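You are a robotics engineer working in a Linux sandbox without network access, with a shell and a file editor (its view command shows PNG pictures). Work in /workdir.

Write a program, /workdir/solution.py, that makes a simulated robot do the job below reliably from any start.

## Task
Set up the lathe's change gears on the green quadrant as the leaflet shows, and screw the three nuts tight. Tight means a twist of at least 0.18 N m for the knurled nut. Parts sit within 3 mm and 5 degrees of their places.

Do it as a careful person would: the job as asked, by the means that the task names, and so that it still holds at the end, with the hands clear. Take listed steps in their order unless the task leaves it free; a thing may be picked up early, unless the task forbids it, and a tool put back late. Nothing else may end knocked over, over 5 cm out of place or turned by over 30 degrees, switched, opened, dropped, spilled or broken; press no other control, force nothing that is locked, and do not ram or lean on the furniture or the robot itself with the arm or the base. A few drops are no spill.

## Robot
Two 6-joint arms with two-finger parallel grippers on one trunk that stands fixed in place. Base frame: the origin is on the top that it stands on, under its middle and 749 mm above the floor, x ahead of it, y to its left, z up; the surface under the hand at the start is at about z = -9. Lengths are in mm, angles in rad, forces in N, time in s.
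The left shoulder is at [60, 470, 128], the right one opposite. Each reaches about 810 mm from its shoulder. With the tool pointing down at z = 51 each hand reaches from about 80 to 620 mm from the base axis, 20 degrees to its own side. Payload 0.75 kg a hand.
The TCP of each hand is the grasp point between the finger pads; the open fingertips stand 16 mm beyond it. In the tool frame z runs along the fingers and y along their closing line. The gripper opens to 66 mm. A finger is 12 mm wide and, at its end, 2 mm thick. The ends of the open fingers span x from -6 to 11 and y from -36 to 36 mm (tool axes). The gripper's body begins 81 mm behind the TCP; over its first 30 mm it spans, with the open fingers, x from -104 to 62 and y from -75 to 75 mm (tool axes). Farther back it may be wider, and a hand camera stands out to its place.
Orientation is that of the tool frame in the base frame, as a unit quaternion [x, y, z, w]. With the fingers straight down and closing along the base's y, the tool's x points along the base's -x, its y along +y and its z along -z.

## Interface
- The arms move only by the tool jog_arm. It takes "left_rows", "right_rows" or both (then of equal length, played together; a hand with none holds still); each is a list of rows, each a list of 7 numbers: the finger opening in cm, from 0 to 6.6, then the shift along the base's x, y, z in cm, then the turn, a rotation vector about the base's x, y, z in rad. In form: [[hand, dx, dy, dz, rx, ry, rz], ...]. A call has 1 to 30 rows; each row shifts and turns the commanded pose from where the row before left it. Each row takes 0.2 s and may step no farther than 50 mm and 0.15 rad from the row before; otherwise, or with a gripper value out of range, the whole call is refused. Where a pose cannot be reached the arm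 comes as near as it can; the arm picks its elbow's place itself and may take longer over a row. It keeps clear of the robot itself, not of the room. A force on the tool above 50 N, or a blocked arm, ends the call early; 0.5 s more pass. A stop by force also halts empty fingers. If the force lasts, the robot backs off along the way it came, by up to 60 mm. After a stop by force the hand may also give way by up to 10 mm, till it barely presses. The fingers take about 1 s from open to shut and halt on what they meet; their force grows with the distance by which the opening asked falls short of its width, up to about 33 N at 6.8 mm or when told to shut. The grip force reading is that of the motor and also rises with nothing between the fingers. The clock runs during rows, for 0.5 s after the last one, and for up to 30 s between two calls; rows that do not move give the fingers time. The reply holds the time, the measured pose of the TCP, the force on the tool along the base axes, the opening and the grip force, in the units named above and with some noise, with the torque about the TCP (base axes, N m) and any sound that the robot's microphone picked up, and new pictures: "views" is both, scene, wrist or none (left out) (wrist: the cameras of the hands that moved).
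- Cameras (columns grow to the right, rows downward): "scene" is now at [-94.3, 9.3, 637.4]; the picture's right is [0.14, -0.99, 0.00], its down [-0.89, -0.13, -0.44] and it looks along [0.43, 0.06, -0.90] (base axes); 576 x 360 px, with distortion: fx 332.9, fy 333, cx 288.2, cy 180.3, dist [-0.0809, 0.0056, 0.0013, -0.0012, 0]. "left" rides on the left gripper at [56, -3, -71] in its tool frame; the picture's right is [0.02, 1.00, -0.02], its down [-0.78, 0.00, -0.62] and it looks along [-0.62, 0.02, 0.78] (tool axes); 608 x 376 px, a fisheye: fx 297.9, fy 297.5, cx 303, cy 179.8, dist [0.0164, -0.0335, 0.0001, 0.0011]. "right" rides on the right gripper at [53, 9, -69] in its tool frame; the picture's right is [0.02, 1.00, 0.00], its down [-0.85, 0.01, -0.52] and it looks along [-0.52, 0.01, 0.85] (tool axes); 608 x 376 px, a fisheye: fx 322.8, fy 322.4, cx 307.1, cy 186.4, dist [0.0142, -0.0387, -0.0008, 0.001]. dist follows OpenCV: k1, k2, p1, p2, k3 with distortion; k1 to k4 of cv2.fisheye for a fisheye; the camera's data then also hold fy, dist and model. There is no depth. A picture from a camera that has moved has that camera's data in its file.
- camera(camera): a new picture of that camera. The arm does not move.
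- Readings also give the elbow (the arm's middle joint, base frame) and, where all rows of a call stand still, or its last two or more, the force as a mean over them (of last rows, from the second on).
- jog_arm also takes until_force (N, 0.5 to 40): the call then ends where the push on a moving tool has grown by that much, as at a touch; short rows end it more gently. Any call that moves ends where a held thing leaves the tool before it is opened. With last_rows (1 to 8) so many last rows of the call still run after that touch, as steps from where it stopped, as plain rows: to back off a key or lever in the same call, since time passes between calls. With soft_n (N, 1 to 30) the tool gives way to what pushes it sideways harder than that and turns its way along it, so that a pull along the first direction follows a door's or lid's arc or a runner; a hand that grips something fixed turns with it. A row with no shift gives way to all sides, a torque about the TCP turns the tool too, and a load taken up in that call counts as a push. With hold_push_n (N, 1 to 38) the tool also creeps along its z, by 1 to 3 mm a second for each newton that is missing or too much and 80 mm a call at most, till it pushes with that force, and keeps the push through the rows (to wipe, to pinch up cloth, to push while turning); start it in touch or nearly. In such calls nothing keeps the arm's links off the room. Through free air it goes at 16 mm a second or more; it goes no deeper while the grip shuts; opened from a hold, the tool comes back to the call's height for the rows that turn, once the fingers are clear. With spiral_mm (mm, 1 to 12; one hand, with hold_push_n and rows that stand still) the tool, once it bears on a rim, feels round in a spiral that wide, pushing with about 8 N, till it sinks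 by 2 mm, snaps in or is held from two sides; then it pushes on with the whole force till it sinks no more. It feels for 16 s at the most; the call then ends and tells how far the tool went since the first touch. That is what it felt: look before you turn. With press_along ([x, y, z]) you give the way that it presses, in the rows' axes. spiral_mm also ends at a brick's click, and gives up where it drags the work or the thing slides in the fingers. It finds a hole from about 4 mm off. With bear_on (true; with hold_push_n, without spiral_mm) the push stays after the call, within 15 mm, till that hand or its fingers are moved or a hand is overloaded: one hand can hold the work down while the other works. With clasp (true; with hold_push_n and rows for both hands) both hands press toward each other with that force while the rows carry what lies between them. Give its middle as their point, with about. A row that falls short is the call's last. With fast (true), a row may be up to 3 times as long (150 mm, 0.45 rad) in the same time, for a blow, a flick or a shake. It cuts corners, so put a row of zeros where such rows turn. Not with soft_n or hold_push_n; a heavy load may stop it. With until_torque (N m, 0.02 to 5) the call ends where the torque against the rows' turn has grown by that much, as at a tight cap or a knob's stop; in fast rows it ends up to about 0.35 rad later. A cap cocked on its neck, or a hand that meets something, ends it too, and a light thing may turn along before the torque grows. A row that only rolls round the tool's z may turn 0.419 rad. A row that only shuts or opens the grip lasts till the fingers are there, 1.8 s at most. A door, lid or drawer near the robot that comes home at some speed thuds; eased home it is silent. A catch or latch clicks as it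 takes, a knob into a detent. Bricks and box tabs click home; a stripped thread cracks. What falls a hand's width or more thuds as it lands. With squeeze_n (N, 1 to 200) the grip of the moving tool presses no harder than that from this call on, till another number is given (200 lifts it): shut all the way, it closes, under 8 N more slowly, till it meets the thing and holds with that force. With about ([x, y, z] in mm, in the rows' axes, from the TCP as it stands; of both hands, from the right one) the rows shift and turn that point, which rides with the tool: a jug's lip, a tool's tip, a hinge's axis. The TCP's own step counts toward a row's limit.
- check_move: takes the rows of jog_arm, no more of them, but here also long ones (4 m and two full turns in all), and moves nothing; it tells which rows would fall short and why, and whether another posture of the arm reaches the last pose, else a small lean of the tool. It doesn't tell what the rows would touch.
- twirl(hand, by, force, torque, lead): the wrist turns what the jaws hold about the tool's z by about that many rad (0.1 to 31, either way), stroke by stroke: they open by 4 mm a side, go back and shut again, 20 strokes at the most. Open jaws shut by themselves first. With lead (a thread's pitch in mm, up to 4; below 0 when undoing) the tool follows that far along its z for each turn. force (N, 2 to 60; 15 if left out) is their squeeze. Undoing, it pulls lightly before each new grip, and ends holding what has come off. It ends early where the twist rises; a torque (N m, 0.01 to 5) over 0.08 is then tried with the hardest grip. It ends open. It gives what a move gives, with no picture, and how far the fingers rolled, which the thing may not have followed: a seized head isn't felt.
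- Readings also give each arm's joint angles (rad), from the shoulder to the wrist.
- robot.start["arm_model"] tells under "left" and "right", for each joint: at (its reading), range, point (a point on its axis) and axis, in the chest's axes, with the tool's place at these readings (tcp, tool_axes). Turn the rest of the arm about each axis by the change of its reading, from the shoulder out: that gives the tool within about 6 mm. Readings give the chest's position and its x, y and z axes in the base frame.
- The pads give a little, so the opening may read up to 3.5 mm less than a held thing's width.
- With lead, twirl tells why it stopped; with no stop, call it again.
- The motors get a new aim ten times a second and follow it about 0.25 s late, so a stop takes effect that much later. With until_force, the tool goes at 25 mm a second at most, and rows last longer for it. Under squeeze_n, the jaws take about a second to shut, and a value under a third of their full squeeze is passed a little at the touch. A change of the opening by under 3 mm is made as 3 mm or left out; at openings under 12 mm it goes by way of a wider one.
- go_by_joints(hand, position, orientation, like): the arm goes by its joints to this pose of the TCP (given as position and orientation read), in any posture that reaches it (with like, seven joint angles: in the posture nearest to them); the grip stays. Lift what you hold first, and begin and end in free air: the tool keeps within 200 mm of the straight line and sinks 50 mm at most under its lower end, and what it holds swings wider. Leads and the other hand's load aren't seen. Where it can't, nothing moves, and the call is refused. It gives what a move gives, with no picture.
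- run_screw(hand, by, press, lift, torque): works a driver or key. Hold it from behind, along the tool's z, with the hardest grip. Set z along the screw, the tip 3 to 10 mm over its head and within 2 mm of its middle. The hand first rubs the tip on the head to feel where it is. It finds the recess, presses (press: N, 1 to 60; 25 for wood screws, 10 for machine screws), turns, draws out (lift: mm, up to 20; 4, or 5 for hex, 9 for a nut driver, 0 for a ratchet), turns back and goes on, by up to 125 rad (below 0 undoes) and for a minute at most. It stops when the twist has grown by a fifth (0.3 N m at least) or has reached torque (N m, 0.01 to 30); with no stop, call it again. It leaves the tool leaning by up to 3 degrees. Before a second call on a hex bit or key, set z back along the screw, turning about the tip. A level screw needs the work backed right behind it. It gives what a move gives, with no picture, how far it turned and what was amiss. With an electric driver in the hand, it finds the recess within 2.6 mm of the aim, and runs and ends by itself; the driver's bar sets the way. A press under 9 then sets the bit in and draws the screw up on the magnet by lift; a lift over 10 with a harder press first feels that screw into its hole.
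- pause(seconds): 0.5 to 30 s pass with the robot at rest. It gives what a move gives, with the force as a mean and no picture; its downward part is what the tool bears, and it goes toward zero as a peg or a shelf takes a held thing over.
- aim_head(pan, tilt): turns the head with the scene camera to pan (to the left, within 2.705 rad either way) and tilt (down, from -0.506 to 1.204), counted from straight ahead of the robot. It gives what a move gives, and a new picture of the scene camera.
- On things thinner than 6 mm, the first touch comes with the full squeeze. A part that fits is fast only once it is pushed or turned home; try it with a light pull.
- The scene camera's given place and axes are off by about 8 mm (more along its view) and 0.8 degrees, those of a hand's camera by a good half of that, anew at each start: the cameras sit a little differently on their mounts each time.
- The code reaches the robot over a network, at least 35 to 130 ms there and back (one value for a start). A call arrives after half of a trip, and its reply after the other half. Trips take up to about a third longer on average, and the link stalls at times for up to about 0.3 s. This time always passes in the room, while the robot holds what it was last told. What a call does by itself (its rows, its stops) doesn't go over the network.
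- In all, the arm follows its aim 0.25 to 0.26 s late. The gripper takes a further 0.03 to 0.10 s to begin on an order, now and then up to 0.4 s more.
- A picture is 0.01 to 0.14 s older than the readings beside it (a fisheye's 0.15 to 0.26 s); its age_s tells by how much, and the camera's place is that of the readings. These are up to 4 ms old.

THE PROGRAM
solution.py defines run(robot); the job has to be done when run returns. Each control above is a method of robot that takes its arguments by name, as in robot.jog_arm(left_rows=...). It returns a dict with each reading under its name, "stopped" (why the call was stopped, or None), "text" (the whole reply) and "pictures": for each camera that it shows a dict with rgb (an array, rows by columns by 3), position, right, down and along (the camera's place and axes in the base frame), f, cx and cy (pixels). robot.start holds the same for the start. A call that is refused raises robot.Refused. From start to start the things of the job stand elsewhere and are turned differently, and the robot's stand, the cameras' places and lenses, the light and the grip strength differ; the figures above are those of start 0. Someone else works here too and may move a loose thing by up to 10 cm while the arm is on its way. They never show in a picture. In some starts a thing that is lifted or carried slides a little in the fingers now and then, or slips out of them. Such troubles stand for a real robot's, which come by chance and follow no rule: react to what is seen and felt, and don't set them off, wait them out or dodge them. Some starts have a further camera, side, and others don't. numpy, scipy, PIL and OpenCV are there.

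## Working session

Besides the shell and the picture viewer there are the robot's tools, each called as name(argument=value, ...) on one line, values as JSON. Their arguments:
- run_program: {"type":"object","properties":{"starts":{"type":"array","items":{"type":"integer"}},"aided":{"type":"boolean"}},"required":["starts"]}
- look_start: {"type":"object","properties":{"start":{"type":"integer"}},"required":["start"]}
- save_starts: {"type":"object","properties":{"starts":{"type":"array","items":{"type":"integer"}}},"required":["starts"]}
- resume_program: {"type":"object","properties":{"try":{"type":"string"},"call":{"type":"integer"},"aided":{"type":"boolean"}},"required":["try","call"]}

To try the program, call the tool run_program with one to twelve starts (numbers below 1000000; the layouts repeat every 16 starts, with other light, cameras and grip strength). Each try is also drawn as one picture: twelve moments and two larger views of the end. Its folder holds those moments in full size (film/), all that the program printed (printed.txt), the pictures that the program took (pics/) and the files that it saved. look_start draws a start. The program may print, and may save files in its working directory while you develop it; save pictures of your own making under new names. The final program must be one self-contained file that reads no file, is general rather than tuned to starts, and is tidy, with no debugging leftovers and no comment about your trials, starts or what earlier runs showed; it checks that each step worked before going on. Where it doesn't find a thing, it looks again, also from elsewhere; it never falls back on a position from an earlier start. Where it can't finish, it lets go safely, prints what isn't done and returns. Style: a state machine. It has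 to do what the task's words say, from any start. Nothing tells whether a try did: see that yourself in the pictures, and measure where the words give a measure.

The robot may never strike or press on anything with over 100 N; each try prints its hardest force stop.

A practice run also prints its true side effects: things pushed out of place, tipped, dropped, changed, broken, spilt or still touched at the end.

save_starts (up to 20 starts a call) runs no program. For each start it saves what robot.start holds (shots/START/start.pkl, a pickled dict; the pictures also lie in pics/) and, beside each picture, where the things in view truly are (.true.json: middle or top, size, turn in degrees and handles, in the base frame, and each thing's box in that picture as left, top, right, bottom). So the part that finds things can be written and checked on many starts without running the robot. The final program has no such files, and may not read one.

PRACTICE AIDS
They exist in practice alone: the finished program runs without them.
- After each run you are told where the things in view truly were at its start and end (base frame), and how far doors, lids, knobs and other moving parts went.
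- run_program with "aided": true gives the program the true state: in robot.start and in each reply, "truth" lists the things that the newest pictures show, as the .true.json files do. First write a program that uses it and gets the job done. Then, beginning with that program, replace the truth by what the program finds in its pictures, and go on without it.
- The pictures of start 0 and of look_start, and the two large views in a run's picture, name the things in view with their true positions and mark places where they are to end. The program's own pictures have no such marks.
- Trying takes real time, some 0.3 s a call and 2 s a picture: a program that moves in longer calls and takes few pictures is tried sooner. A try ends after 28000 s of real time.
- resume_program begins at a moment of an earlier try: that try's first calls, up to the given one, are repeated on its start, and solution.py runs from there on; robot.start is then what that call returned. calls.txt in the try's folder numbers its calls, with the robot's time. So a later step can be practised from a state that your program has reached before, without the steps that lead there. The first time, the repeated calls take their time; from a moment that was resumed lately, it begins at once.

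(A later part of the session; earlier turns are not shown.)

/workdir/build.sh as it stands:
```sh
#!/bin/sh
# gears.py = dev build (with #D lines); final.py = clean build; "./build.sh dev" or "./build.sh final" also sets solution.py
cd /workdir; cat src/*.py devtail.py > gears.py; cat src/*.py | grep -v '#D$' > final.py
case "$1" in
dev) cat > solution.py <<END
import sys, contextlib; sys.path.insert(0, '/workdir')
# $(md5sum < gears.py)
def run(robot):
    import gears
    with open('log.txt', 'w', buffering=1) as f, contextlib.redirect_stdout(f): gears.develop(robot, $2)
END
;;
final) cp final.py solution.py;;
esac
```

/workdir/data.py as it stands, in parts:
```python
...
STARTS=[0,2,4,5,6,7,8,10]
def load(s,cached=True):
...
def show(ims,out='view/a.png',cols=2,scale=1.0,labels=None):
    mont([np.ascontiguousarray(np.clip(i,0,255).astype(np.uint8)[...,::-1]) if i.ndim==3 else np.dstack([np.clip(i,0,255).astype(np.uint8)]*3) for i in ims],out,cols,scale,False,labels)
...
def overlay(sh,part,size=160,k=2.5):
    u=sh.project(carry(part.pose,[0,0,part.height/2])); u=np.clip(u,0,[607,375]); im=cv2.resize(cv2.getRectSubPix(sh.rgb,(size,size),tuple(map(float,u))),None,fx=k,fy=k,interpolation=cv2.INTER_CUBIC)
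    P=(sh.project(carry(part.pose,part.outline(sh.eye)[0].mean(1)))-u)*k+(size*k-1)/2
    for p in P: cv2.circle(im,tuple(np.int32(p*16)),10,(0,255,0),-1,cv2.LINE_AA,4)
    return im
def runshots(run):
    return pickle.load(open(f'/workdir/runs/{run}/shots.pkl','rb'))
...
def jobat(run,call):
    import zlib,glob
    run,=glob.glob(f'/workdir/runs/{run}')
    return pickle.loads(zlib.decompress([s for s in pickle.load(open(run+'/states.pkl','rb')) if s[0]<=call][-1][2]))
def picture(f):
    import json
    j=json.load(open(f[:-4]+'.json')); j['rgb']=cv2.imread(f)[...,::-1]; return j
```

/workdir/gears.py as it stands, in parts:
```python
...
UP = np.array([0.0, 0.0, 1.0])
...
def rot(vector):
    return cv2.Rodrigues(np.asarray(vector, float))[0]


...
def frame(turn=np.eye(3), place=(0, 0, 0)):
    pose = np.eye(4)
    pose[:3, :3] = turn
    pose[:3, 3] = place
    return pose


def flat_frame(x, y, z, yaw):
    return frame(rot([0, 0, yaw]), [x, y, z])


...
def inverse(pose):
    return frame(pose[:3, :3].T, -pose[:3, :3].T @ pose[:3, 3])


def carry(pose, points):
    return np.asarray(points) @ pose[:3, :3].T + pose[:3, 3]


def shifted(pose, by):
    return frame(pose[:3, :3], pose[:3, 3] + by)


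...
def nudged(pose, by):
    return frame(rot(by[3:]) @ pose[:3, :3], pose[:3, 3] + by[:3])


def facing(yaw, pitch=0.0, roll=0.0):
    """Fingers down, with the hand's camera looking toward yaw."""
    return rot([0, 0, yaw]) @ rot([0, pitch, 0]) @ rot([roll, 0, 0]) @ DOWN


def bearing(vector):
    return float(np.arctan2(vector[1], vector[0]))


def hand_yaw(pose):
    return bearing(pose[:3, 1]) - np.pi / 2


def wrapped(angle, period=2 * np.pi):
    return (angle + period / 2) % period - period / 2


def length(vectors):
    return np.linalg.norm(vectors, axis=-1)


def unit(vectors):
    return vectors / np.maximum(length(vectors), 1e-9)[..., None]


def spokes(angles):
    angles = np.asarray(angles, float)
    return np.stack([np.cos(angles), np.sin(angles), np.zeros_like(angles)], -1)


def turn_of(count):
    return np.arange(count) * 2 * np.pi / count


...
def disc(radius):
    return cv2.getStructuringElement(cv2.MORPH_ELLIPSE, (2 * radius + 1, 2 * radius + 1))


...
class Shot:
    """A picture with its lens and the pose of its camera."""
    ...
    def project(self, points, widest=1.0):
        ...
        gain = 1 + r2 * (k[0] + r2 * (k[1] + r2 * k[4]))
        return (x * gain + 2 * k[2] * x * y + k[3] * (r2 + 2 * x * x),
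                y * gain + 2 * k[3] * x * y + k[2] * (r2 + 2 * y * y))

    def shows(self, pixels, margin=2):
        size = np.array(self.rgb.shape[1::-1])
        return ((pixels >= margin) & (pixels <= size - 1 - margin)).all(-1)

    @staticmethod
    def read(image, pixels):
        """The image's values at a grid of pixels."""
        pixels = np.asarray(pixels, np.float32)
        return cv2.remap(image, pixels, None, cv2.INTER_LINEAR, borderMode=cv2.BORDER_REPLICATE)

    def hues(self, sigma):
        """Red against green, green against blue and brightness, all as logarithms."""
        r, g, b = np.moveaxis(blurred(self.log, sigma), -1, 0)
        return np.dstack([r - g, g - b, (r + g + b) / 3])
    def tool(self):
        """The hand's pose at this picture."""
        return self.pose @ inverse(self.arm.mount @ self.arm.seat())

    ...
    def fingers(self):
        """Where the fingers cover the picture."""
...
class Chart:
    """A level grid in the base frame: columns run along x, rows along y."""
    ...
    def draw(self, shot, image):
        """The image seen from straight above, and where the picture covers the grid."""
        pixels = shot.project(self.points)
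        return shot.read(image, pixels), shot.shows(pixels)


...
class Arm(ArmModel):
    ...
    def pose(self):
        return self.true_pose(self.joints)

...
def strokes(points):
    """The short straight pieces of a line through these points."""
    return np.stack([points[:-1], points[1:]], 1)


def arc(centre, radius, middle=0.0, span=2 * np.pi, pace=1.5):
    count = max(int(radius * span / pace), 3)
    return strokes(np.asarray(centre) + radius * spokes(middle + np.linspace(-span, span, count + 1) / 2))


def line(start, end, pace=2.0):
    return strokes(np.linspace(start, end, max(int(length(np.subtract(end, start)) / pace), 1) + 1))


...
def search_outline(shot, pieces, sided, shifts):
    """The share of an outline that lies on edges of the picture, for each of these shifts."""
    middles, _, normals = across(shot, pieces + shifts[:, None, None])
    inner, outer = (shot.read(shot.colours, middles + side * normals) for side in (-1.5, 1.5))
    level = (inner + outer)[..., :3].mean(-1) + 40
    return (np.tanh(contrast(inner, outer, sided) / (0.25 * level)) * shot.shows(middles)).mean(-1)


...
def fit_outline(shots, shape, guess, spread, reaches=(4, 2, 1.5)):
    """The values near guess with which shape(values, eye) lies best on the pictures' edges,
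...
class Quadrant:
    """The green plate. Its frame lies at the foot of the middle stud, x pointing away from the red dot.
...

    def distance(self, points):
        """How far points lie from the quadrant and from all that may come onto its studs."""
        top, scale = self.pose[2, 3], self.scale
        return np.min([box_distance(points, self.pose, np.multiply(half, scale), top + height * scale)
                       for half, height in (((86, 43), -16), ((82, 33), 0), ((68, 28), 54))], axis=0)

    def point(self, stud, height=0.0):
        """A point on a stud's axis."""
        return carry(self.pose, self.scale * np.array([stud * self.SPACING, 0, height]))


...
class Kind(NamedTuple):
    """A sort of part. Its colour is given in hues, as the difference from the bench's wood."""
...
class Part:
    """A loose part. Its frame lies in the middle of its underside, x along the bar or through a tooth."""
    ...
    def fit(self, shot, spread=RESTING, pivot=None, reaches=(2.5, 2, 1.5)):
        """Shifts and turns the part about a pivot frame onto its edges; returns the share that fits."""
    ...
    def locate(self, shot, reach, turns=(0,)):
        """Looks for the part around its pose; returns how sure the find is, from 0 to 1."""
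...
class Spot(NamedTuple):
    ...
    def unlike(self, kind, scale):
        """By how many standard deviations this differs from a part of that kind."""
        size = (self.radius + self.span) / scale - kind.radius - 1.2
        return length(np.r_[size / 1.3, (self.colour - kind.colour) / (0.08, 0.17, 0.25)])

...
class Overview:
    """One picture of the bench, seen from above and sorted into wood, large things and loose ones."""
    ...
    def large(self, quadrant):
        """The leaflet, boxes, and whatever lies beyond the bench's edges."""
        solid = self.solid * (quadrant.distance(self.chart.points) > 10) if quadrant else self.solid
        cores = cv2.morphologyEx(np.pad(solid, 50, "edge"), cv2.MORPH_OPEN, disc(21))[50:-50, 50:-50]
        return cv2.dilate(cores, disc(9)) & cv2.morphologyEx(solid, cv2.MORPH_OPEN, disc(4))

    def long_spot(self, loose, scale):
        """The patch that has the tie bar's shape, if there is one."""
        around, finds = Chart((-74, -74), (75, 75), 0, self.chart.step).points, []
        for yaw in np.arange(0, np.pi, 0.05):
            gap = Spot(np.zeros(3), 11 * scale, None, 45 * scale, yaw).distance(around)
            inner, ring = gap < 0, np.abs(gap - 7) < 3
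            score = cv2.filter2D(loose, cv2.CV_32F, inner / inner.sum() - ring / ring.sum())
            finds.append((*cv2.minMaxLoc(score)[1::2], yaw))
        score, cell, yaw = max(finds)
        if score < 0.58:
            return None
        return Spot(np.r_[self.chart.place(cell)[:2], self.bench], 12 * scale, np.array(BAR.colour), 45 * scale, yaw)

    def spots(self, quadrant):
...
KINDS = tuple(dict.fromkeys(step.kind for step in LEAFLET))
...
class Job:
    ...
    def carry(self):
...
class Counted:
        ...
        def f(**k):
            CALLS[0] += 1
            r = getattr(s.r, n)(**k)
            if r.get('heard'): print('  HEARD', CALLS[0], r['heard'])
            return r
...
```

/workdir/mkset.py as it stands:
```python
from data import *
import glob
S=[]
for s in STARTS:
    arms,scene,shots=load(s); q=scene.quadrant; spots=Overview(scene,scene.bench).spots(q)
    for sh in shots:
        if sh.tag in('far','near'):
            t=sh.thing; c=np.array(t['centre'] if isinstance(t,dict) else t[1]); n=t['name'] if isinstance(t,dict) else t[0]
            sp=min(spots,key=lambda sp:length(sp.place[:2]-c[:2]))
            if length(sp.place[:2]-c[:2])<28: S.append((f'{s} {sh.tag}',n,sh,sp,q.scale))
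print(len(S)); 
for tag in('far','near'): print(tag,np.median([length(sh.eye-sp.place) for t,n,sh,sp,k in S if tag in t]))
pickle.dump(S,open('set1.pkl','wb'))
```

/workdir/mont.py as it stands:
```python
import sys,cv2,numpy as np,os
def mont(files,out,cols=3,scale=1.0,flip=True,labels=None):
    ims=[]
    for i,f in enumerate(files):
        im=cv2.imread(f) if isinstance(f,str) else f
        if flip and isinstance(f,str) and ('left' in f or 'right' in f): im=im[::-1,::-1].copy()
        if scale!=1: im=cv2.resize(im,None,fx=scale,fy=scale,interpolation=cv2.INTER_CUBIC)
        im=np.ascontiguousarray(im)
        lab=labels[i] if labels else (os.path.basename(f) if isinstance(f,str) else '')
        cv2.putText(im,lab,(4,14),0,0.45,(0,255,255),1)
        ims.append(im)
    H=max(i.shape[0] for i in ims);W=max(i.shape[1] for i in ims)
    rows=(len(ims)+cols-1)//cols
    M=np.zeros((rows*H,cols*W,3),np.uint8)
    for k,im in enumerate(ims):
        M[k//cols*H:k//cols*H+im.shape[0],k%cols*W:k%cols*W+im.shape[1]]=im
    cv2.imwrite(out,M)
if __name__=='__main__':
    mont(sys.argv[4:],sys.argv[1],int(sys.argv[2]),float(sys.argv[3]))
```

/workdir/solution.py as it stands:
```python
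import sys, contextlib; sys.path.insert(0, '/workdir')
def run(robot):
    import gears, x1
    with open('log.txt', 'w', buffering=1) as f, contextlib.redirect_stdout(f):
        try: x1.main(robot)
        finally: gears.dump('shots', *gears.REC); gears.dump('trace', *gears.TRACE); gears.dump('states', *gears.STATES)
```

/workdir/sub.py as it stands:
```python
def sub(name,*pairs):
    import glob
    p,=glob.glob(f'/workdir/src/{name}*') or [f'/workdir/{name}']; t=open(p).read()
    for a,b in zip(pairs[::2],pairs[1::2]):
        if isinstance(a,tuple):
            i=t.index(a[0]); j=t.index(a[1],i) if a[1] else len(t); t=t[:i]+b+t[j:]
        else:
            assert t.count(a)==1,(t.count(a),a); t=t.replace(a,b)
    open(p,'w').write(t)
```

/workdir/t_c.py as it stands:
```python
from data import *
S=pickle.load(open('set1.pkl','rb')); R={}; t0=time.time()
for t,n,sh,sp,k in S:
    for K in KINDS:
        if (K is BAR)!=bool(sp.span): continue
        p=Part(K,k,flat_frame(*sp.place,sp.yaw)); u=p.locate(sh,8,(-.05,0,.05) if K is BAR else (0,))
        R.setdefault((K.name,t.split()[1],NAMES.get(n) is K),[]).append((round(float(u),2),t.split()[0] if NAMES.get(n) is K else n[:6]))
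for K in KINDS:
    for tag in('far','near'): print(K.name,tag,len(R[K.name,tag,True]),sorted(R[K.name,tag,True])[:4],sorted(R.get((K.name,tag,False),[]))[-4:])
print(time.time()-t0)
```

```bash
cd /workdir && export OMP_NUM_THREADS=1 OPENBLAS_NUM_THREADS=1 && python3 - <<'E'
from data import *
arms,scene,shots=load(0); print([s.tag for s in shots][18:26]); print(shots[-1].thing)
E
```

```text
['far tie bar', 'far spacer collar', 'far fibre change gear', 'near fibre change gear', 'far spacer collar', 'near spacer collar', 'cal', 'cal']
{'name': 'knurled nut', 'centre': [442.0, -158.0, -2.0], 'size': [25.0, 25.0, 14.0], 'yaw': -57.0, 'tilt': 0, 'foot_top_z': [-9.0, 5.0]}
```

```bash
cd /workdir && export OMP_NUM_THREADS=1 OPENBLAS_NUM_THREADS=1 && sed -i "s/if sh.tag in('far','near')/if sh.tag.split()[0] in('far','near')/" mkset.py && python3 mkset.py && python3 t_c.py
```

```text
143
far 234.29021730727396
near 154.14594052305836
bush far 18 [(0.5, '5'), (0.57, '5'), (0.66, '5'), (0.67, '10')] [(0.42, 'knurle'), (0.43, 'knurle'), (0.44, 'knurle'), (0.44, 'knurle')]
bush near 14 [(0.6, '4'), (0.62, '10'), (0.64, '4'), (0.76, '5')] [(0.29, 'knurle'), (0.31, 'knurle'), (0.33, 'knurle'), (0.37, 'knurle')]
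iron gear far 6 [(0.63, '10'), (0.72, '7'), (0.75, '2'), (0.77, '4')] [(0.41, 'fibre '), (0.42, 'fibre '), (0.42, 'fibre '), (0.45, 'fibre ')]
iron gear near 4 [(0.68, '10'), (0.79, '4'), (0.85, '0'), (0.87, '5')] [(0.32, 'fibre '), (0.34, 'fibre '), (0.34, 'fibre '), (0.36, 'fibre ')]
steel gear far 6 [(0.95, '7'), (0.96, '5'), (0.97, '0'), (0.98, '2')] [(0.27, 'knurle'), (0.28, 'knurle'), (0.32, 'spacer'), (0.35, 'spacer')]
steel gear near 6 [(0.78, '2'), (0.91, '0'), (0.93, '7'), (0.98, '4')] [(0.25, 'knurle'), (0.25, 'spacer'), (0.27, 'knurle'), (0.29, 'brass ')]
collar far 12 [(0.78, '10'), (0.83, '5'), (0.85, '10'), (0.85, '2')] [(0.52, 'steel '), (0.53, 'brass '), (0.55, 'iron c'), (0.61, 'gear b')]
collar near 8 [(0.78, '5'), (0.79, '10'), (0.82, '4'), (0.85, '2')] [(0.51, 'fibre '), (0.51, 'steel '), (0.51, 'steel '), (0.52, 'brass ')]
brass gear far 6 [(0.93, '5'), (0.98, '10'), (0.99, '0'), (0.99, '4')] [(0.52, 'steel '), (0.53, 'steel '), (0.55, 'steel '), (0.57, 'steel ')]
brass gear near 3 [(0.95, '0'), (0.96, '7'), (0.99, '2')] [(0.43, 'steel '), (0.45, 'steel '), (0.45, 'steel '), (0.47, 'steel ')]
fibre gear far 6 [(0.73, '10'), (0.73, '7'), (0.76, '4'), (0.78, '5')] [(0.27, 'brass '), (0.27, 'nylon '), (0.28, 'brass '), (0.32, 'iron c')]
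fibre gear near 6 [(0.74, '10'), (0.75, '7'), (0.76, '5'), (0.79, '4')] [(0.17, 'steel '), (0.25, 'iron c'), (0.28, 'iron c'), (0.31, 'iron c')]
tie bar far 6 [(0.77, '10'), (0.78, '0'), (0.8, '7'), (0.87, '2')] []
tie bar near 3 [(0.56, '5'), (0.65, '2'), (0.75, '4')] []
nut far 18 [(0.74, '5'), (0.75, '5'), (0.76, '7'), (0.79, '7')] [(0.46, 'gear b'), (0.47, 'gear b'), (0.47, 'gear b'), (0.48, 'gear b')]
nut near 12 [(0.71, '7'), (0.75, '5'), (0.77, '0'), (0.77, '5')] [(0.35, 'gear b'), (0.41, 'gear b'), (0.43, 'gear b'), (0.43, 'gear b')]
16.109729766845703
```

```bash
cd /workdir && export OMP_NUM_THREADS=1 OPENBLAS_NUM_THREADS=1 && cat > t_d.py <<'E'
from data import *
import glob,copy
def waves(self,shot,shifts):
    angles=turn_of(6*self.kind.teeth)
    rings=[carry(self.pose,self.scale*((self.kind.radius-d)*spokes(angles)+self.kind.height*UP)) for d in (4.4,1.6,-1.0)]
    pixels=[shot.project(r+shifts[:,None]) for r in rings]
    face,rim,around=(shot.read(shot.colours,p) for p in pixels)
    seen=(rim[...,3]<.5)&shot.shows(pixels[1])
    sm=lambda a,s:gaussian_filter1d(a,s,axis=1,mode='wrap')
    step=sm(face-around,4)[...,:3]; ripple=(rim-sm(rim,3))[...,:3]
    like=(ripple*step).sum(-1)/np.sqrt((sm((ripple**2).sum(-1),5)+A)*((step**2).sum(-1)+B))
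    return np.sqrt(2)*(like*seen*np.exp(1j*self.kind.teeth*angles)).sum(1)/np.maximum(seen.sum(1),len(angles)/2)
def loc(p,shot,reach):
    for r,st in((reach,.7),(.6,.15)):
        sh=Chart((-r,-r),(r+.01,r+.01),0,st).points.reshape(-1,3)@p.pose[:3,:3].T
        w=waves(p,shot,sh); k=np.abs(w).argmax(); p.pose=shifted(p.pose,sh[k])@frame(rot(np.angle(w[k])/p.kind.teeth*UP))
    return abs(w[k])
A,B=8,200
if __name__=='__main__':
  ims=[];L=[];out={}
  for run in sorted(glob.glob('runs/02[78]*')):
    for t,sh,p in runshots(run[5:]):
        if not p.kind.teeth: continue
        a=copy.copy(p); old=a.locate(sh,1); q=copy.copy(p); u=loc(q,sh,5)
        if old<.24 and 'seen' in t: print('neg',u); continue
        d=(q.place-p.place)@rot(bearing(sh.eye-p.place)*UP); ph=wrapped((q.yaw-p.yaw)*p.kind.teeth)
        out.setdefault(p.kind.name,[]).append('%s %.2f/%.2f %.1f,%.1f,%.1f'%(t.split()[1][:2],old,u,d[0],d[1],ph))
        if length(d)>.6 or abs(ph)>.6 or u<.45: ims.append(overlay(sh,q,200,1.6)); L.append(run[9:]+' '+t+' %.2f'%u)
  for k in out: print(k,' | '.join(out[k]))
  show(ims[:12],cols=4,labels=L)
E
python3 t_d.py
```

```text
neg 0.47448237259805
neg 0.12065392700434646
neg 0.49922210697975083
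neg 0.1322756554352393
neg 0.48745836428869005
neg 0.468915977930479
neg 0.20386626814047504
neg 0.18287190364532038
neg 0.19277197700879267
neg 0.16630881887954954
neg 0.5317567737054979
neg 0.07895746811915559
neg 0.34834066572355393
neg 0.10067213521520965
neg 0.1545163651739672
iron gear se 0.80/0.46 2.4,0.2,0.1 | sh 0.72/0.40 1.4,1.2,1.7 | se 0.77/0.48 2.5,0.2,0.1 | sh 0.71/0.39 1.5,1.3,1.6 | ho 0.60/0.52 0.9,-1.4,-1.4 | af 0.80/0.69 -0.1,0.0,-0.0 | se 0.82/0.53 2.4,-0.1,-0.0 | sh 0.70/0.28 1.3,1.4,1.7 | ho 0.67/0.60 0.7,1.3,1.5 | af 0.78/0.39 0.5,0.1,0.6 | se 0.47/0.50 1.8,-0.1,-0.2 | sh 0.25/0.65 -1.5,1.0,-1.5 | se 0.63/0.56 2.5,-0.1,-0.1 | sh 0.29/0.63 -0.2,0.4,2.7 | ho 0.66/0.56 1.3,1.2,1.3 | af 0.78/0.68 -0.0,0.1,-0.1 | se 0.77/0.41 2.2,0.0,-0.1 | sh 0.70/0.31 1.3,1.5,2.4 | se 0.66/0.44 1.9,0.1,0.2 | sh 0.63/0.39 1.2,1.3,1.7 | ho 0.61/0.45 1.0,1.4,1.4 | af 0.79/0.64 -0.1,0.2,-0.1 | se 0.80/0.46 2.6,0.1,-0.2 | sh 0.76/0.47 1.3,-1.1,-1.9 | ho 0.30/0.60 -0.6,-1.0,-2.1 | af 0.76/0.32 2.7,-0.1,-0.1
steel gear se 0.97/0.95 -0.1,0.0,0.0 | se 0.98/0.95 0.0,0.1,-0.0 | sh 0.87/0.88 0.0,0.1,-0.0 | se 0.82/0.78 -0.2,0.0,0.0 | sh 0.32/0.45 -1.2,-0.7,0.9 | ho 0.67/0.74 0.1,-0.1,0.1 | af 0.79/0.87 -0.2,0.0,-0.0 | se 0.92/0.83 -0.0,-0.1,0.0 | sh 0.67/0.80 0.3,0.2,-0.1 | se 0.81/0.60 -0.2,0.0,-0.0 | sh 0.24/0.69 -1.3,0.7,-1.4 | ho 0.75/0.83 -0.2,0.0,0.2 | af 0.77/0.83 -0.0,-0.1,0.0 | se 0.75/0.43 0.8,2.3,2.9 | sh 0.28/0.66 -0.3,1.0,1.8 | se 0.97/0.93 -0.1,0.0,-0.0 | sh 0.78/0.85 0.0,-0.1,0.1 | ho 0.90/0.91 0.0,-0.1,0.0 | af 0.72/0.79 -0.1,-0.2,0.1 | se 0.84/0.82 -0.1,0.0,-0.0 | sh 0.86/0.91 -0.2,-0.1,0.1 | ho 0.83/0.87 -0.2,-0.1,0.1 | se 0.80/0.80 -0.0,-0.1,0.1 | sh 0.37/0.55 -1.8,-0.3,-0.1 | ho 0.87/0.88 -0.0,-0.1,0.0 | af 0.75/0.90 -0.1,0.1,0.0
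brass gear se 0.90/0.73 -0.2,-0.0,0.0 | sh 0.40/0.58 -0.1,0.1,-0.1 | se 0.94/0.93 -0.1,0.0,0.0 | sh 0.65/0.89 -0.1,0.0,-0.0 | ho 0.66/0.67 -0.2,0.1,0.1 | af 0.92/0.94 -0.1,0.0,-0.0 | se 0.92/0.73 -0.2,-0.0,0.0 | sh 0.57/0.65 0.1,-0.0,0.0 | ho 0.77/0.78 -0.2,-0.1,0.1 | af 0.87/0.93 -0.1,0.1,-0.1 | se 0.74/0.50 -0.0,0.1,-0.0 | sh 0.30/0.48 -1.6,0.4,0.5 | ho 0.68/0.58 -0.1,-0.0,0.3 | af 0.90/0.94 -0.1,-0.0,0.0
fibre gear se 0.79/0.48 -0.0,-0.1,0.1 | sh 0.68/0.51 -0.2,-0.0,0.1 | se 0.80/0.37 -0.2,-0.3,0.1 | sh 0.72/0.63 -0.3,-0.2,-0.0 | ho 0.62/0.29 0.6,-1.6,-1.7 | af 0.83/0.68 0.1,0.1,0.0 | se 0.79/0.62 1.8,-0.1,0.1 | sh 0.73/0.56 0.8,1.3,1.6 | ho 0.71/0.28 0.6,1.6,1.7 | af 0.81/0.71 -0.1,0.2,-0.0 | se 0.74/0.44 0.1,-0.0,-0.0 | sh 0.67/0.62 -0.2,0.1,0.2 | ho 0.63/0.43 0.8,-1.4,-1.8 | af 0.76/0.48 -0.3,-0.1,-0.2
```

View /workdir/view/a.png

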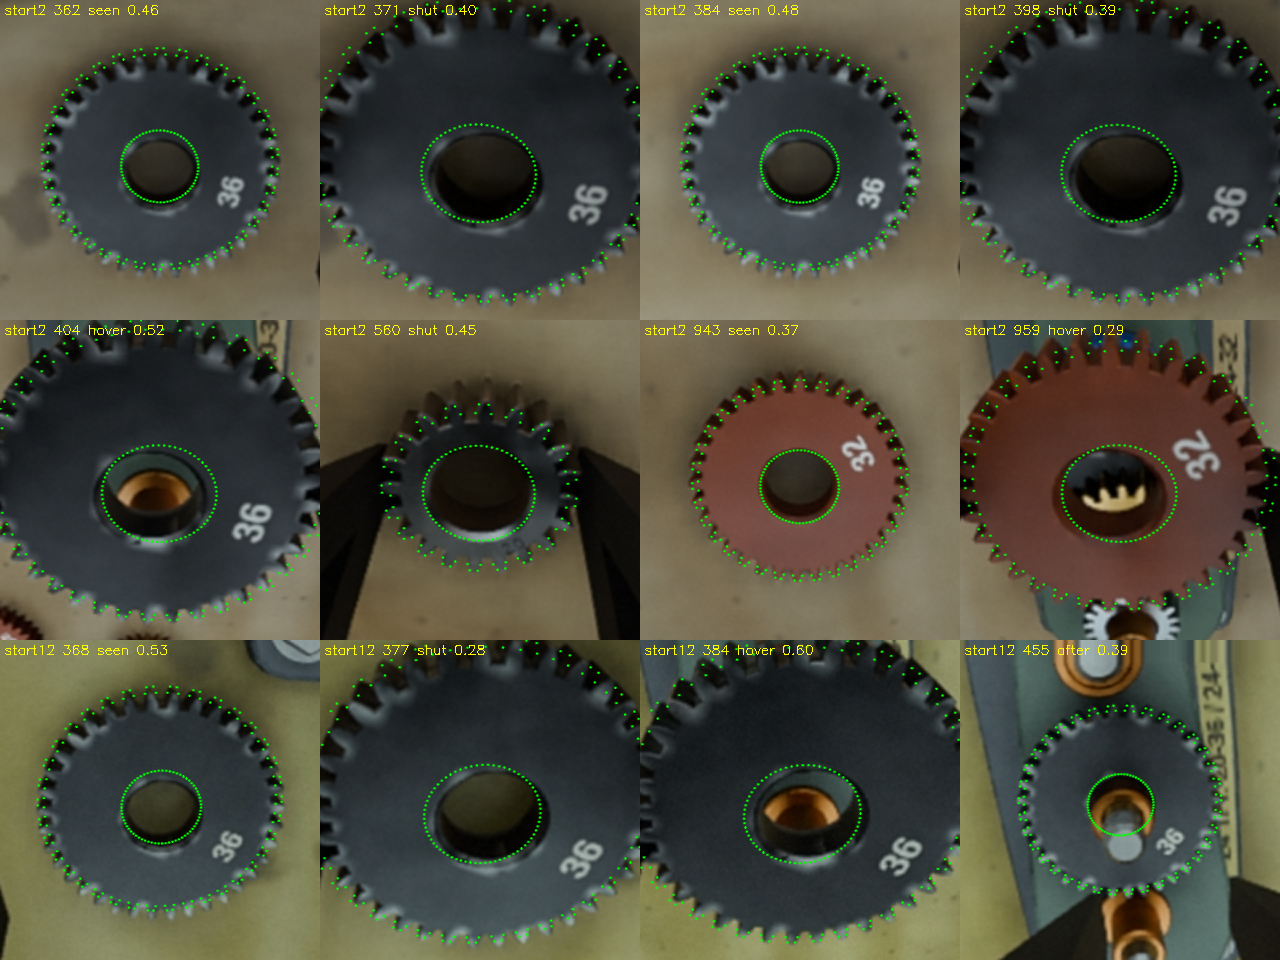

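```bash
cd /workdir && export OMP_NUM_THREADS=1 OPENBLAS_NUM_THREADS=1 && cat > t_e.py <<'E'
from data import *
import glob,copy
class U(Part):
    def outline(s,eye,toothed=True):
        a,b=Part.outline(s,eye,toothed); return a,b&False
out={}
for run in sorted(glob.glob('runs/02[78]*')):
    for t,sh,p in runshots(run[5:]):
        tag=t.split()[1]; T=sh.tool(); n=p.kind.teeth
        if tag=='seen': seen=p
        if tag=='shut':
            ac=T[:3,1]*(1,1,0); e=shifted(seen.pose,ac*((T[:3,3]-seen.place)@ac)); grip=inverse(T)@e; s=''
            if n: s='ph%.1f '%wrapped((seen.yaw-bearing(T[:3,1]))*n)
        if tag in('shut','hover'):
            e=T@grip; q=U(p.kind,p.scale,e); u=q.fit(sh); d=(q.place-e[:3,3])@T[:3,:3]; d0=(p.place-e[:3,3])@T[:3,:3]
            w=U(p.kind,p.scale,shifted(e,3*T[:3,0])); u2=w.fit(sh); w=U(p.kind,p.scale,shifted(e,-3*T[:3,0])); u2=max(u2,w.fit(sh))
            s+='%s %.2f(%.2f) %.1f/%.1f'%(tag[0],u,u2,d[0],d0[0])+(' t%.1f/%.1f '%(wrapped((q.yaw-bearing(e[:3,0]))*n),wrapped((p.yaw-bearing(e[:3,0]))*n)) if n else ' ')
            if tag=='hover': out.setdefault(p.kind.name,[]).append(s)
for k in out: print(k,' | '.join(out[k][:8]))
E
python3 t_e.py
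```

```text
bush s 0.51(0.17) 0.3/0.4 h 0.59(0.30) 0.1/0.4  | s 0.48(0.15) 0.3/0.4 h 0.49(0.16) 0.0/0.3  | s 0.38(0.29) 0.1/0.4 h 0.36(0.14) -0.0/0.6  | s 0.38(0.14) -0.3/1.0 h 0.45(0.12) 0.9/1.2  | s 0.52(0.19) 0.7/0.8 h 0.45(0.20) 0.6/0.9  | s 0.69(0.15) 0.4/0.5 h 0.46(0.22) 0.5/0.5  | s 0.27(0.19) -0.4/-0.0 h 0.32(0.13) -0.6/-0.3  | s 0.40(0.22) 0.1/0.2 h 0.35(0.19) -0.4/0.6 
iron gear ph-0.3 s 0.74(0.23) 0.3/0.3 t-0.1/-0.1 h 0.64(0.20) 0.4/0.6 t-0.1/-0.2  | ph-0.6 s 0.71(0.18) 0.5/0.5 t-0.0/0.0 h 0.69(0.20) 0.7/0.8 t-0.1/-0.0  | ph-1.5 s 0.47(0.14) 0.3/0.9 t0.0/-1.0 h 0.67(0.21) 0.2/0.3 t0.1/0.1  | ph-2.2 s 0.68(0.22) 0.6/0.7 t-0.0/0.1 h 0.59(0.22) 0.0/1.0 t-0.0/-0.0  | ph-2.7 s 0.74(0.27) 0.5/0.5 t-0.0/0.0 h 0.56(0.21) 0.6/1.6 t-0.0/0.2 
steel gear ph-1.1 s 0.52(0.27) 0.6/1.2 t0.1/-0.7 h 0.68(0.26) 0.5/0.5 t0.0/0.0  | ph-1.8 s 0.55(0.16) -0.6/0.4 t0.0/1.2 h 0.76(0.21) -0.6/-0.6 t-0.2/-0.4  | ph-2.1 s 0.78(0.27) 0.1/0.1 t-0.2/-0.3 h 0.88(0.27) 0.2/0.1 t-0.2/-0.2  | ph0.5 s 0.86(0.19) 0.7/0.7 t-0.0/-0.1 h 0.77(0.25) 0.7/1.1 t-0.1/-0.1  | ph-1.3 s 0.52(0.29) 0.1/1.6 t0.2/-0.2 h 0.85(0.30) 0.7/0.7 t0.8/0.9 
collar s 0.52(0.21) 0.5/0.5 h 0.34(0.21) 0.3/0.8  | s 0.54(0.18) -0.0/-0.1 h 0.47(0.22) -0.1/0.1  | s 0.45(0.19) 0.6/0.6 h 0.49(0.23) 0.4/0.4  | s 0.54(0.20) -0.2/-0.0 h 0.56(0.21) -0.3/-0.4  | s 0.53(0.19) -0.3/-0.3 h 0.61(0.26) -0.4/-0.5  | s 0.60(0.23) -0.0/0.2 h 0.49(0.25) -0.3/0.8  | s 0.46(0.22) -0.4/-0.3 h 0.52(0.27) -0.5/-0.4 
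brass gear ph0.0 s 0.64(0.17) 0.3/0.3 t0.1/-0.0 h 0.59(0.24) 0.6/0.8 t0.0/-0.1  | ph-2.8 s 0.58(0.16) -0.0/-0.1 t-0.1/-0.1 h 0.82(0.20) -0.0/0.1 t-0.2/-0.2  | ph1.0 s 0.49(0.15) 0.1/1.1 t0.2/0.1 h 0.66(0.27) -0.1/0.2 t0.2/-0.1 
fibre gear ph0.0 s 0.71(0.24) 0.6/0.6 t0.1/0.1 h 0.65(0.21) 0.7/0.7 t0.1/0.0  | ph-2.8 s 0.73(0.16) 0.3/0.3 t0.0/0.1 h 0.73(0.27) 0.3/0.4 t0.1/0.1  | ph-1.8 s 0.66(0.20) 0.3/0.3 t-0.0/-0.1 h 0.63(0.21) -0.0/0.3 t-0.1/-0.2 
tie bar s 0.13(0.07) 0.4/0.3 h 0.16(0.07) 0.7/0.5  | s 0.24(0.10) 0.1/-0.2 h 0.28(0.10) 0.2/-0.1  | s 0.22(0.07) 0.0/0.0 h 0.17(0.11) -0.2/-0.0 
nut s 0.49(0.16) 0.3/0.2 h 0.33(0.23) -0.0/-0.2  | s 0.50(0.14) 0.1/0.0 h 0.46(0.24) -0.2/-0.2  | s 0.49(0.10) 0.1/0.1 h 0.47(0.18) 0.0/0.0  | s 0.55(0.16) -0.0/-0.1 h 0.45(0.21) 0.0/-0.2  | s 0.53(0.17) -0.0/-0.2 h 0.37(0.14) 0.0/-0.3  | s 0.49(0.20) 0.3/0.2 h 0.49(0.14) -0.1/-0.0  | s 0.53(0.23) 0.2/0.2 h 0.56(0.25) 0.3/0.1  | s 0.56(0.18) -0.4/-0.7 h 0.51(0.19) -0.6/-0.5 
```

```bash
cd /workdir && export OMP_NUM_THREADS=1 OPENBLAS_NUM_THREADS=1 && cat >> devtail.py <<'E'
Kind.__new__ = lambda cls, name, *rest: {k.name: k for k in KINDS}[name]
E
./build.sh; python3 t_e.py | grep -E "^(bush|tie|nut)"
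```

```text
bush s 0.51(0.19) 0.3/0.4 h 0.49(0.23) -0.0/0.4  | s 0.44(0.13) 0.3/0.4 h 0.42(0.19) -0.4/0.3  | s 0.39(0.23) 0.4/0.4 h 0.33(0.14) -0.2/0.6  | s 0.43(0.28) 0.4/1.0 h 0.46(0.31) 0.5/1.2  | s 0.45(0.19) -0.0/0.8 h 0.47(0.29) 0.2/0.9  | s 0.63(0.15) 0.4/0.5 h 0.44(0.21) 0.2/0.5  | s 0.37(0.17) 0.0/-0.0 h 0.20(0.13) 0.1/-0.3  | s 0.43(0.20) 0.2/0.2 h 0.19(0.19) 0.1/0.6 
tie bar s 0.46(0.34) 0.5/0.3 h 0.59(0.37) 0.5/0.5  | s 0.55(0.29) -0.3/-0.2 h 0.44(0.32) -0.1/-0.1  | s 0.57(0.36) 0.0/0.0 h 0.54(0.34) -0.1/-0.0 
nut s 0.59(0.11) 0.2/0.2 h 0.43(0.15) -0.1/-0.2  | s 0.54(0.11) 0.0/0.0 h 0.52(0.13) -0.3/-0.2  | s 0.61(0.09) 0.1/0.1 h 0.51(0.10) -0.1/0.0  | s 0.63(0.07) -0.1/-0.1 h 0.56(0.13) -0.1/-0.2  | s 0.67(0.07) -0.2/-0.2 h 0.40(0.14) 0.0/-0.3  | s 0.56(0.14) 0.2/0.2 h 0.55(0.20) -0.0/-0.0  | s 0.62(0.14) 0.2/0.2 h 0.60(0.21) 0.1/0.1  | s 0.65(0.18) -0.7/-0.7 h 0.56(0.16) -0.7/-0.5 
```

```bash
cd /workdir && export OMP_NUM_THREADS=1 OPENBLAS_NUM_THREADS=1 && cat > t_f.py <<'E'
from data import *
import glob,sys
out={}
for run in sorted(glob.glob('runs/'+sys.argv[1])):
    for t,sh,p in runshots(run[5:]):
        if 'after' not in t: continue
        j=jobat(run[5:],int(t.split()[0])-1)
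        for k,st in enumerate(j.steps[:2]):
            q=Part(st.kind,j.scale,flat_frame(*j.quadrant.point(st.stud,st.level),j.quadrant.yaw)); u=q.locate(sh,2)
            out.setdefault((st.kind.name,k),[]).append(round(float(u),2))
for K in KINDS: print(K.name,sorted(out[K.name,0])[:5],sorted(out[K.name,1])[-5:])
E
python3 t_f.py '02[78]*'
```

```text
bush [0.4, 0.46, 0.49, 0.49, 0.53] [0.12, 0.12, 0.13, 0.14, 0.15]
iron gear [0.74, 0.77, 0.79, 0.8, 0.81] [0.0, 0.11, 0.12, 0.16, 0.22]
steel gear [0.71, 0.75, 0.77, 0.79] [0.0, 0.1, 0.22, 0.29, 0.3]
collar [0.54, 0.54, 0.55, 0.59, 0.61] [0.21, 0.21, 0.23, 0.27, 0.3]
brass gear [0.87, 0.9, 0.91] [0.0, 0.09, 0.09, 0.1]
fibre gear [0.75, 0.79, 0.84] [0.0, 0.11, 0.19]
tie bar [0.61, 0.71, 0.75] [0.2, 0.22, 0.22]
nut [0.46, 0.52, 0.56, 0.59, 0.65] [0.17, 0.19, 0.22, 0.27, 0.42]
```

```bash
cd /workdir && export OMP_NUM_THREADS=1 OPENBLAS_NUM_THREADS=1 && cp -r src src_028 && cat > src/h_parts.py <<'E'
# ---------------------------------------------------------------- the parts

class Kind(NamedTuple):
    """A sort of part. Its colour is given in hues, as the difference from the bench's wood. One that
    can fall over is also given as drums (radius, bottom, top), of which the last is the one to grip."""
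    name: str
    radius: float
    height: float
    bore: float
    grip: float
    colour: tuple
    drums: tuple = ()
    teeth: int = 0

    @property
    def push_fit(self):
        return self.bore > 8

    @property
    def waist(self):
        return np.mean(self.drums[-1][1:]) if self.drums else self.height / 2


def gear(material, teeth, colour):
    return Kind(f"{material} gear", 0.75 * teeth + 1.4, 10, 8.9, 1.5 * teeth + 2.6, colour, teeth=teeth)


BUSH = Kind("bush", 11.8, 24, 5.25, 16, (0.33, 0.65, -0.7), ((11.8, 0, 4), (8, 4, 24)))
COLLAR = Kind("collar", 11.9, 10, 8.9, 24, (-0.32, -0.42, -0.5), ((11.9, 0, 10),))
NUT = Kind("nut", 12.3, 14, 5.4, 25, (-0.07, -0.11, -0.83), ((8, 0, 4), (12.3, 4, 14)))
BAR = Kind("tie bar", 56, 8, 6.25, 22, (-0.1, -0.15, 0))
STEEL = gear("steel", 20, (-0.04, -0.07, -0.4))
BRASS = gear("brass", 24, (0.08, 0.48, -0.4))
FIBRE = gear("fibre", 32, (0.33, 0.24, -0.55))
IRON = gear("iron", 36, (-0.09, -0.17, -0.66))
KINDS = (BUSH, COLLAR, NUT, BAR, STEEL, BRASS, FIBRE, IRON)


class Part:
    """A loose part. Its frame lies in the middle of its underside, x along the bar or through a tooth.
    One that has fallen over is tilted about its y axis."""

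    # How far the hand can lean, either way, with its fingertips at the bench.
    LEAN = 0.72

    def __init__(self, kind, scale, place, yaw=0.0, tilt=0.0):
        self.kind, self.scale, self.tilt = kind, scale, tilt
        self.height = kind.height * scale
        self.pose = self.resting(place, yaw, tilt)

    def resting(self, place, yaw, tilt):
        """The pose in which it touches a level surface, with its waist above place."""
        turn = rot(yaw * UP) @ rot([0, tilt, 0])
        lowest = min((z * np.cos(tilt) - radius * abs(np.sin(tilt)) for radius, *ends in self.kind.drums for z in ends),
                     default=0)
        return frame(turn, place - self.scale * np.r_[self.kind.waist * turn[:2, 2], lowest])

    @property
    def place(self):
        return carry(self.pose, self.scale * self.kind.waist * UP)

    @property
    def yaw(self):
        return yaw_of(self.pose)

    def holds(self):
        """Costs and poses of the ways to take it: squarely to fit it, leaning to stand it up or shift it."""
        kind = self.kind
        if self.tilt:
            for yaw in turn_of(12 if self.tilt > 3 else 1) + self.yaw:
                for lean in np.linspace(0, self.LEAN, 5):
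                    for turn in (facing(yaw, lean), facing(yaw + np.pi, -lean)):
                        yield 3 + 9 * (self.LEAN - lean), frame(turn, self.place - turn @ (2.5, 0, 11))
            return
        depth = (self.height - {BUSH: 8, NUT: 6}.get(kind, 2)) / 2
        for lean in (0, -0.2, 0.2, -0.4, 0.4, -0.6, 0.6):
            pad = (0 if kind is NUT and not lean else 2.5, 0, 16 - depth)
            for along in (0, -22, 22) if kind is BAR else (0,):
                point = carry(self.pose, (along, 0, self.height - depth + 3 * abs(lean)))
                for yaw in turn_of(2 if kind is BAR else 24) + self.yaw:
                    turn = facing(yaw, lean)
                    yield 3 * bool(lean or along) + 4 * abs(lean) + abs(along) / 25, frame(turn, point - turn @ pad)

    def outline(self, eye, toothed=True):
        """The edges that show from a place, in the part's own frame."""
        kind, top = self.kind, self.kind.height * UP
        eye = carry(inverse(self.pose), eye)
        toward = bearing(eye)
        dark, bright, edges = [arc(top, kind.bore, pace=0.8)], [], []
        if self.tilt:
            dark, edges = [], [self.drum_edges(eye)]
        elif kind is BAR:
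            ends = [arc(top + 45 * spokes(way), 11, way, np.pi, 2) for way in (0, np.pi)]
            edges = ends + [line(a[-1, 1], b[0, 0]) for a, b in (ends, ends[::-1])]
            dark += [dark[0] + Quadrant.SPACING * spokes(way) for way in (0, np.pi)]
        elif kind is BUSH:
            flanks = 8 * spokes([toward - 1.45, toward + 1.45])
            edges = [line(flank + 4 * UP, flank + 22 * UP) for flank in flanks]
            bright = [arc(top, 7.2), arc(2.8 * UP, kind.radius - 0.3, toward, 3.4)]
            dark.append(arc(0.3 * UP, kind.radius, toward, 2.4))
        elif not kind.teeth:
            edges, bright = [arc(top, kind.radius, toward + np.pi, 3.6)], [arc(top, kind.radius - 0.1, toward, 2.6)]
            dark.append(arc((4.5 if kind is NUT else 0.3) * UP, kind.radius, toward, 2.4))
        elif toothed:
            tooth = top + [[kind.radius - depth, side, 0] for depth, side in
                           ((2.9, -1.25), (1.5, -1.0), (0.1, -0.4), (0.1, 0.4), (1.5, 1.0), (2.9, 1.25))]
            for angle in turn_of(kind.teeth):
                near = np.cos(angle - toward) > 0.2
                (bright if near else edges).append(strokes(tooth @ rot(angle * UP).T)[[0, 1, 3, 4]])
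        pieces, sided = outline(dark, bright, edges)
        return pieces * self.scale, sided

    def drum_edges(self, eye):
        """The rims and flanks that the part does not hide itself."""
        kind = self.kind
        edges = [arc(z * UP, kind.bore, pace=1) for z in (0, kind.height)]
        for radius, *ends in kind.drums:
            edges += [arc(z * UP, radius) for z in ends]
            edges += [line(*(flank + z * UP for z in ends), 1.5)
                      for flank in radius * spokes(bearing(eye) + np.array([-1.5, 1.5]))]
        pieces = np.concatenate(edges)
        rays = pieces.mean(1)[:, None] + np.arange(1, 30)[:, None] * unit(eye)
        within = [(length(rays[..., :2]) < radius - 0.1) & (rays[..., 2] > low) & (rays[..., 2] < high)
                  for radius, low, high in kind.drums]
        return pieces[~np.any(within, axis=(0, 2))]

    def find_teeth(self, shot):
        """Turns the frame onto a tooth; returns how plainly the rim has this gear's count of them."""
        angles = turn_of(240)
        ring = (self.kind.radius - 1.7) * spokes(angles) + self.kind.height * UP
        pixels = shot.project(carry(self.pose, self.scale * ring))
        seen = shot.uncovered(pixels) & (np.cos(angles - bearing(carry(inverse(self.pose), shot.eye))) > 0.1)
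        if seen.sum() < 40:
            return 0.0
        rim = shot.read(shot.colours, pixels[None])[0, :, :3].mean(1)
        ripple = rim - gaussian_filter1d(rim, 4, mode="wrap")
        ripple /= np.sqrt(gaussian_filter1d(ripple ** 2, 8, mode="wrap") + 2)
        wave = (ripple * np.exp(1j * self.kind.teeth * angles))[seen].mean()
        self.pose = self.pose @ frame(rot(np.angle(wave) / self.kind.teeth * UP))
        return np.sqrt(2) * abs(wave)

    def fit(self, shot, any_light=False):
        """Shifts and turns the part onto its edges; returns the share of them that fits."""
        pieces, sided = self.outline(shot.eye)
        seen = shot.uncovered(shot.project(carry(self.pose, pieces.mean(1))))
        if seen.mean() < 0.4:
            return 0.0

        def shape(values, eye):
            return carry(nudged(self.pose, values), pieces[seen]), sided[seen] & (not any_light)

        values, share = fit_outline([shot], shape, np.zeros(6), (2, 2, 0.4, 0.002, 0.002, 0.1 if self.tilt else 0.03),
                                    (2.5, 2, 1.5))
        self.pose = nudged(self.pose, values)
        return share

    def guesses(self, shot, reach):
        """The poses nearby at which the part's outline best meets the picture's edges."""
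        turns = turn_of(24) if 0 < self.tilt < 3 else np.linspace(-0.1, 0.1, 5) if self.kind is BAR else (0,)
        grid = Chart((-reach, -reach), (reach + 0.1, reach + 0.1), 0, 1.0).points
        start, pivot, shifts, ranked = self.pose, frame(place=self.place), grid.reshape(-1, 3), []
        for turn in turns:
            self.pose = pivot @ frame(rot(turn * UP)) @ inverse(pivot) @ start
            pieces, sided = (table[::2] for table in self.outline(shot.eye, toothed=False))
            score = search_outline(shot, carry(self.pose, pieces), sided, shifts).astype(np.float32)
            peaks = score == cv2.dilate(score.reshape(grid.shape[:2]), disc(3)).ravel()
            ranked += [(score[k], shifted(self.pose, shifts[k])) for k in np.flatnonzero(peaks)]
        return [pose for _, pose in sorted(ranked, key=lambda entry: -entry[0])[:8 if self.tilt else 3]]

    def locate(self, shot, reach):
        """Looks for the part around its pose; returns how sure the find is, from 0 to 1."""
        finds = []
        for self.pose in self.guesses(shot, reach):
            plain = self.find_teeth(shot) if self.kind.teeth else 1
            share = self.fit(shot)
            plain = self.find_teeth(shot) if self.kind.teeth else plain
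            finds.append((min(share, plain), self.pose))
        sure, self.pose = max(finds, key=lambda find: find[0])
        return sure

    def follow(self, shot, reach):
        """The same for a part that has likely kept its pose, though it may now lie in the hand's shade."""
        kept = self.fit(shot, any_light=True), self.pose
        sure, self.pose = max([kept, (self.locate(shot, reach), self.pose)], key=lambda find: find[0])
        return sure


E
sed -i 's/hand_yaw/yaw_of/g' src/*.py
python3 - <<'E'
from sub import sub
sub('b_','''    @staticmethod
    def read(''','''    def uncovered(self, pixels):
        """Which of these pixels lie in the picture and off the fingers."""
        return self.shows(pixels, 4) & (self.read(self.colours, pixels[None])[0, :, 3] < 0.5)

    @staticmethod
    def read(''')
sub('i_','''    def distance(self, points):
        way = spokes''','''    def identify(self, shot, scale):
        """The part, standing or fallen over, that a close picture shows here, or None."""
        parts = [Part(kind, scale, self.place, self.yaw) for kind in KINDS if (kind is BAR) == bool(self.span)]
        small = min((BUSH, COLLAR, NUT), key=lambda kind: self.unlike(kind, scale))
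        if self.unlike(small, scale) < 5:
            parts += [Part(small, scale, self.place, 0, tilt) for tilt in (1.76 if small is BUSH else 1.57, np.pi)]
        sure, part = max(((part.locate(shot, 9), part) for part in parts), key=lambda find: find[0])
        part.sure = sure  #D
        return part if sure > 0.45 else None

    def distance(self, points):
        way = spokes''',
'''    def long_spot(''','''    def top(self):
        """The bench's top, with all that stands on it."""
        wood = cv2.morphologyEx((1 - self.solid) * self.known, cv2.MORPH_OPEN, disc(12))
        _, patches, sizes, _ = cv2.connectedComponentsWithStats(wood)
        cells = np.argwhere(patches == 1 + sizes[1:, cv2.CC_STAT_AREA].argmax())[:, ::-1]
        return cv2.fillConvexPoly(0 * wood, cv2.convexHull(np.ascontiguousarray(cells, np.int32)), 1)

    def long_spot(''')
sub('devtail.py',"Kind.__new__ = lambda cls, name, *rest: {k.name: k for k in KINDS}[name]","Kind.__new__ = lambda cls, name, *rest: {k.name: k for k in KINDS}[name]\nPart.tilt = 0.0")
E
./build.sh; cat > t_g.py <<'E'
from data import *
import glob
ims=[]
def one(scene,bench,q):
    o=Overview(scene,bench); S=o.spots(q)
    im=o.chart.draw(scene,scene.rgb)[0].copy(); im[o.large(q)>0]//=2; im[o.top()==0,0]=160
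    im=np.ascontiguousarray(im.transpose(1,0,2)[::-1,::-1])
    for sp in S:
        c=(sp.place[:2]-o.chart.low)/2; c=(int(639-c[1]),int(479-c[0])); cv2.circle(im,c,int(sp.radius/2)+2,(0,255,0))
    ims.append(im)
for s in STARTS:
    arms,scene,shots=load(s); one(scene,scene.bench,scene.quadrant)
for r in sorted(glob.glob('runs/028*')):
    j=jobat(r[5:],100); sh=Shot(picture(sorted(glob.glob(r+'/pics/*_scene.png'))[4])); sh.pose=j.scene_pose; one(sh,j.bench,j.quadrant)
show(ims,cols=4,scale=.55)
E
python3 t_g.py
```

```text
(no output)
```

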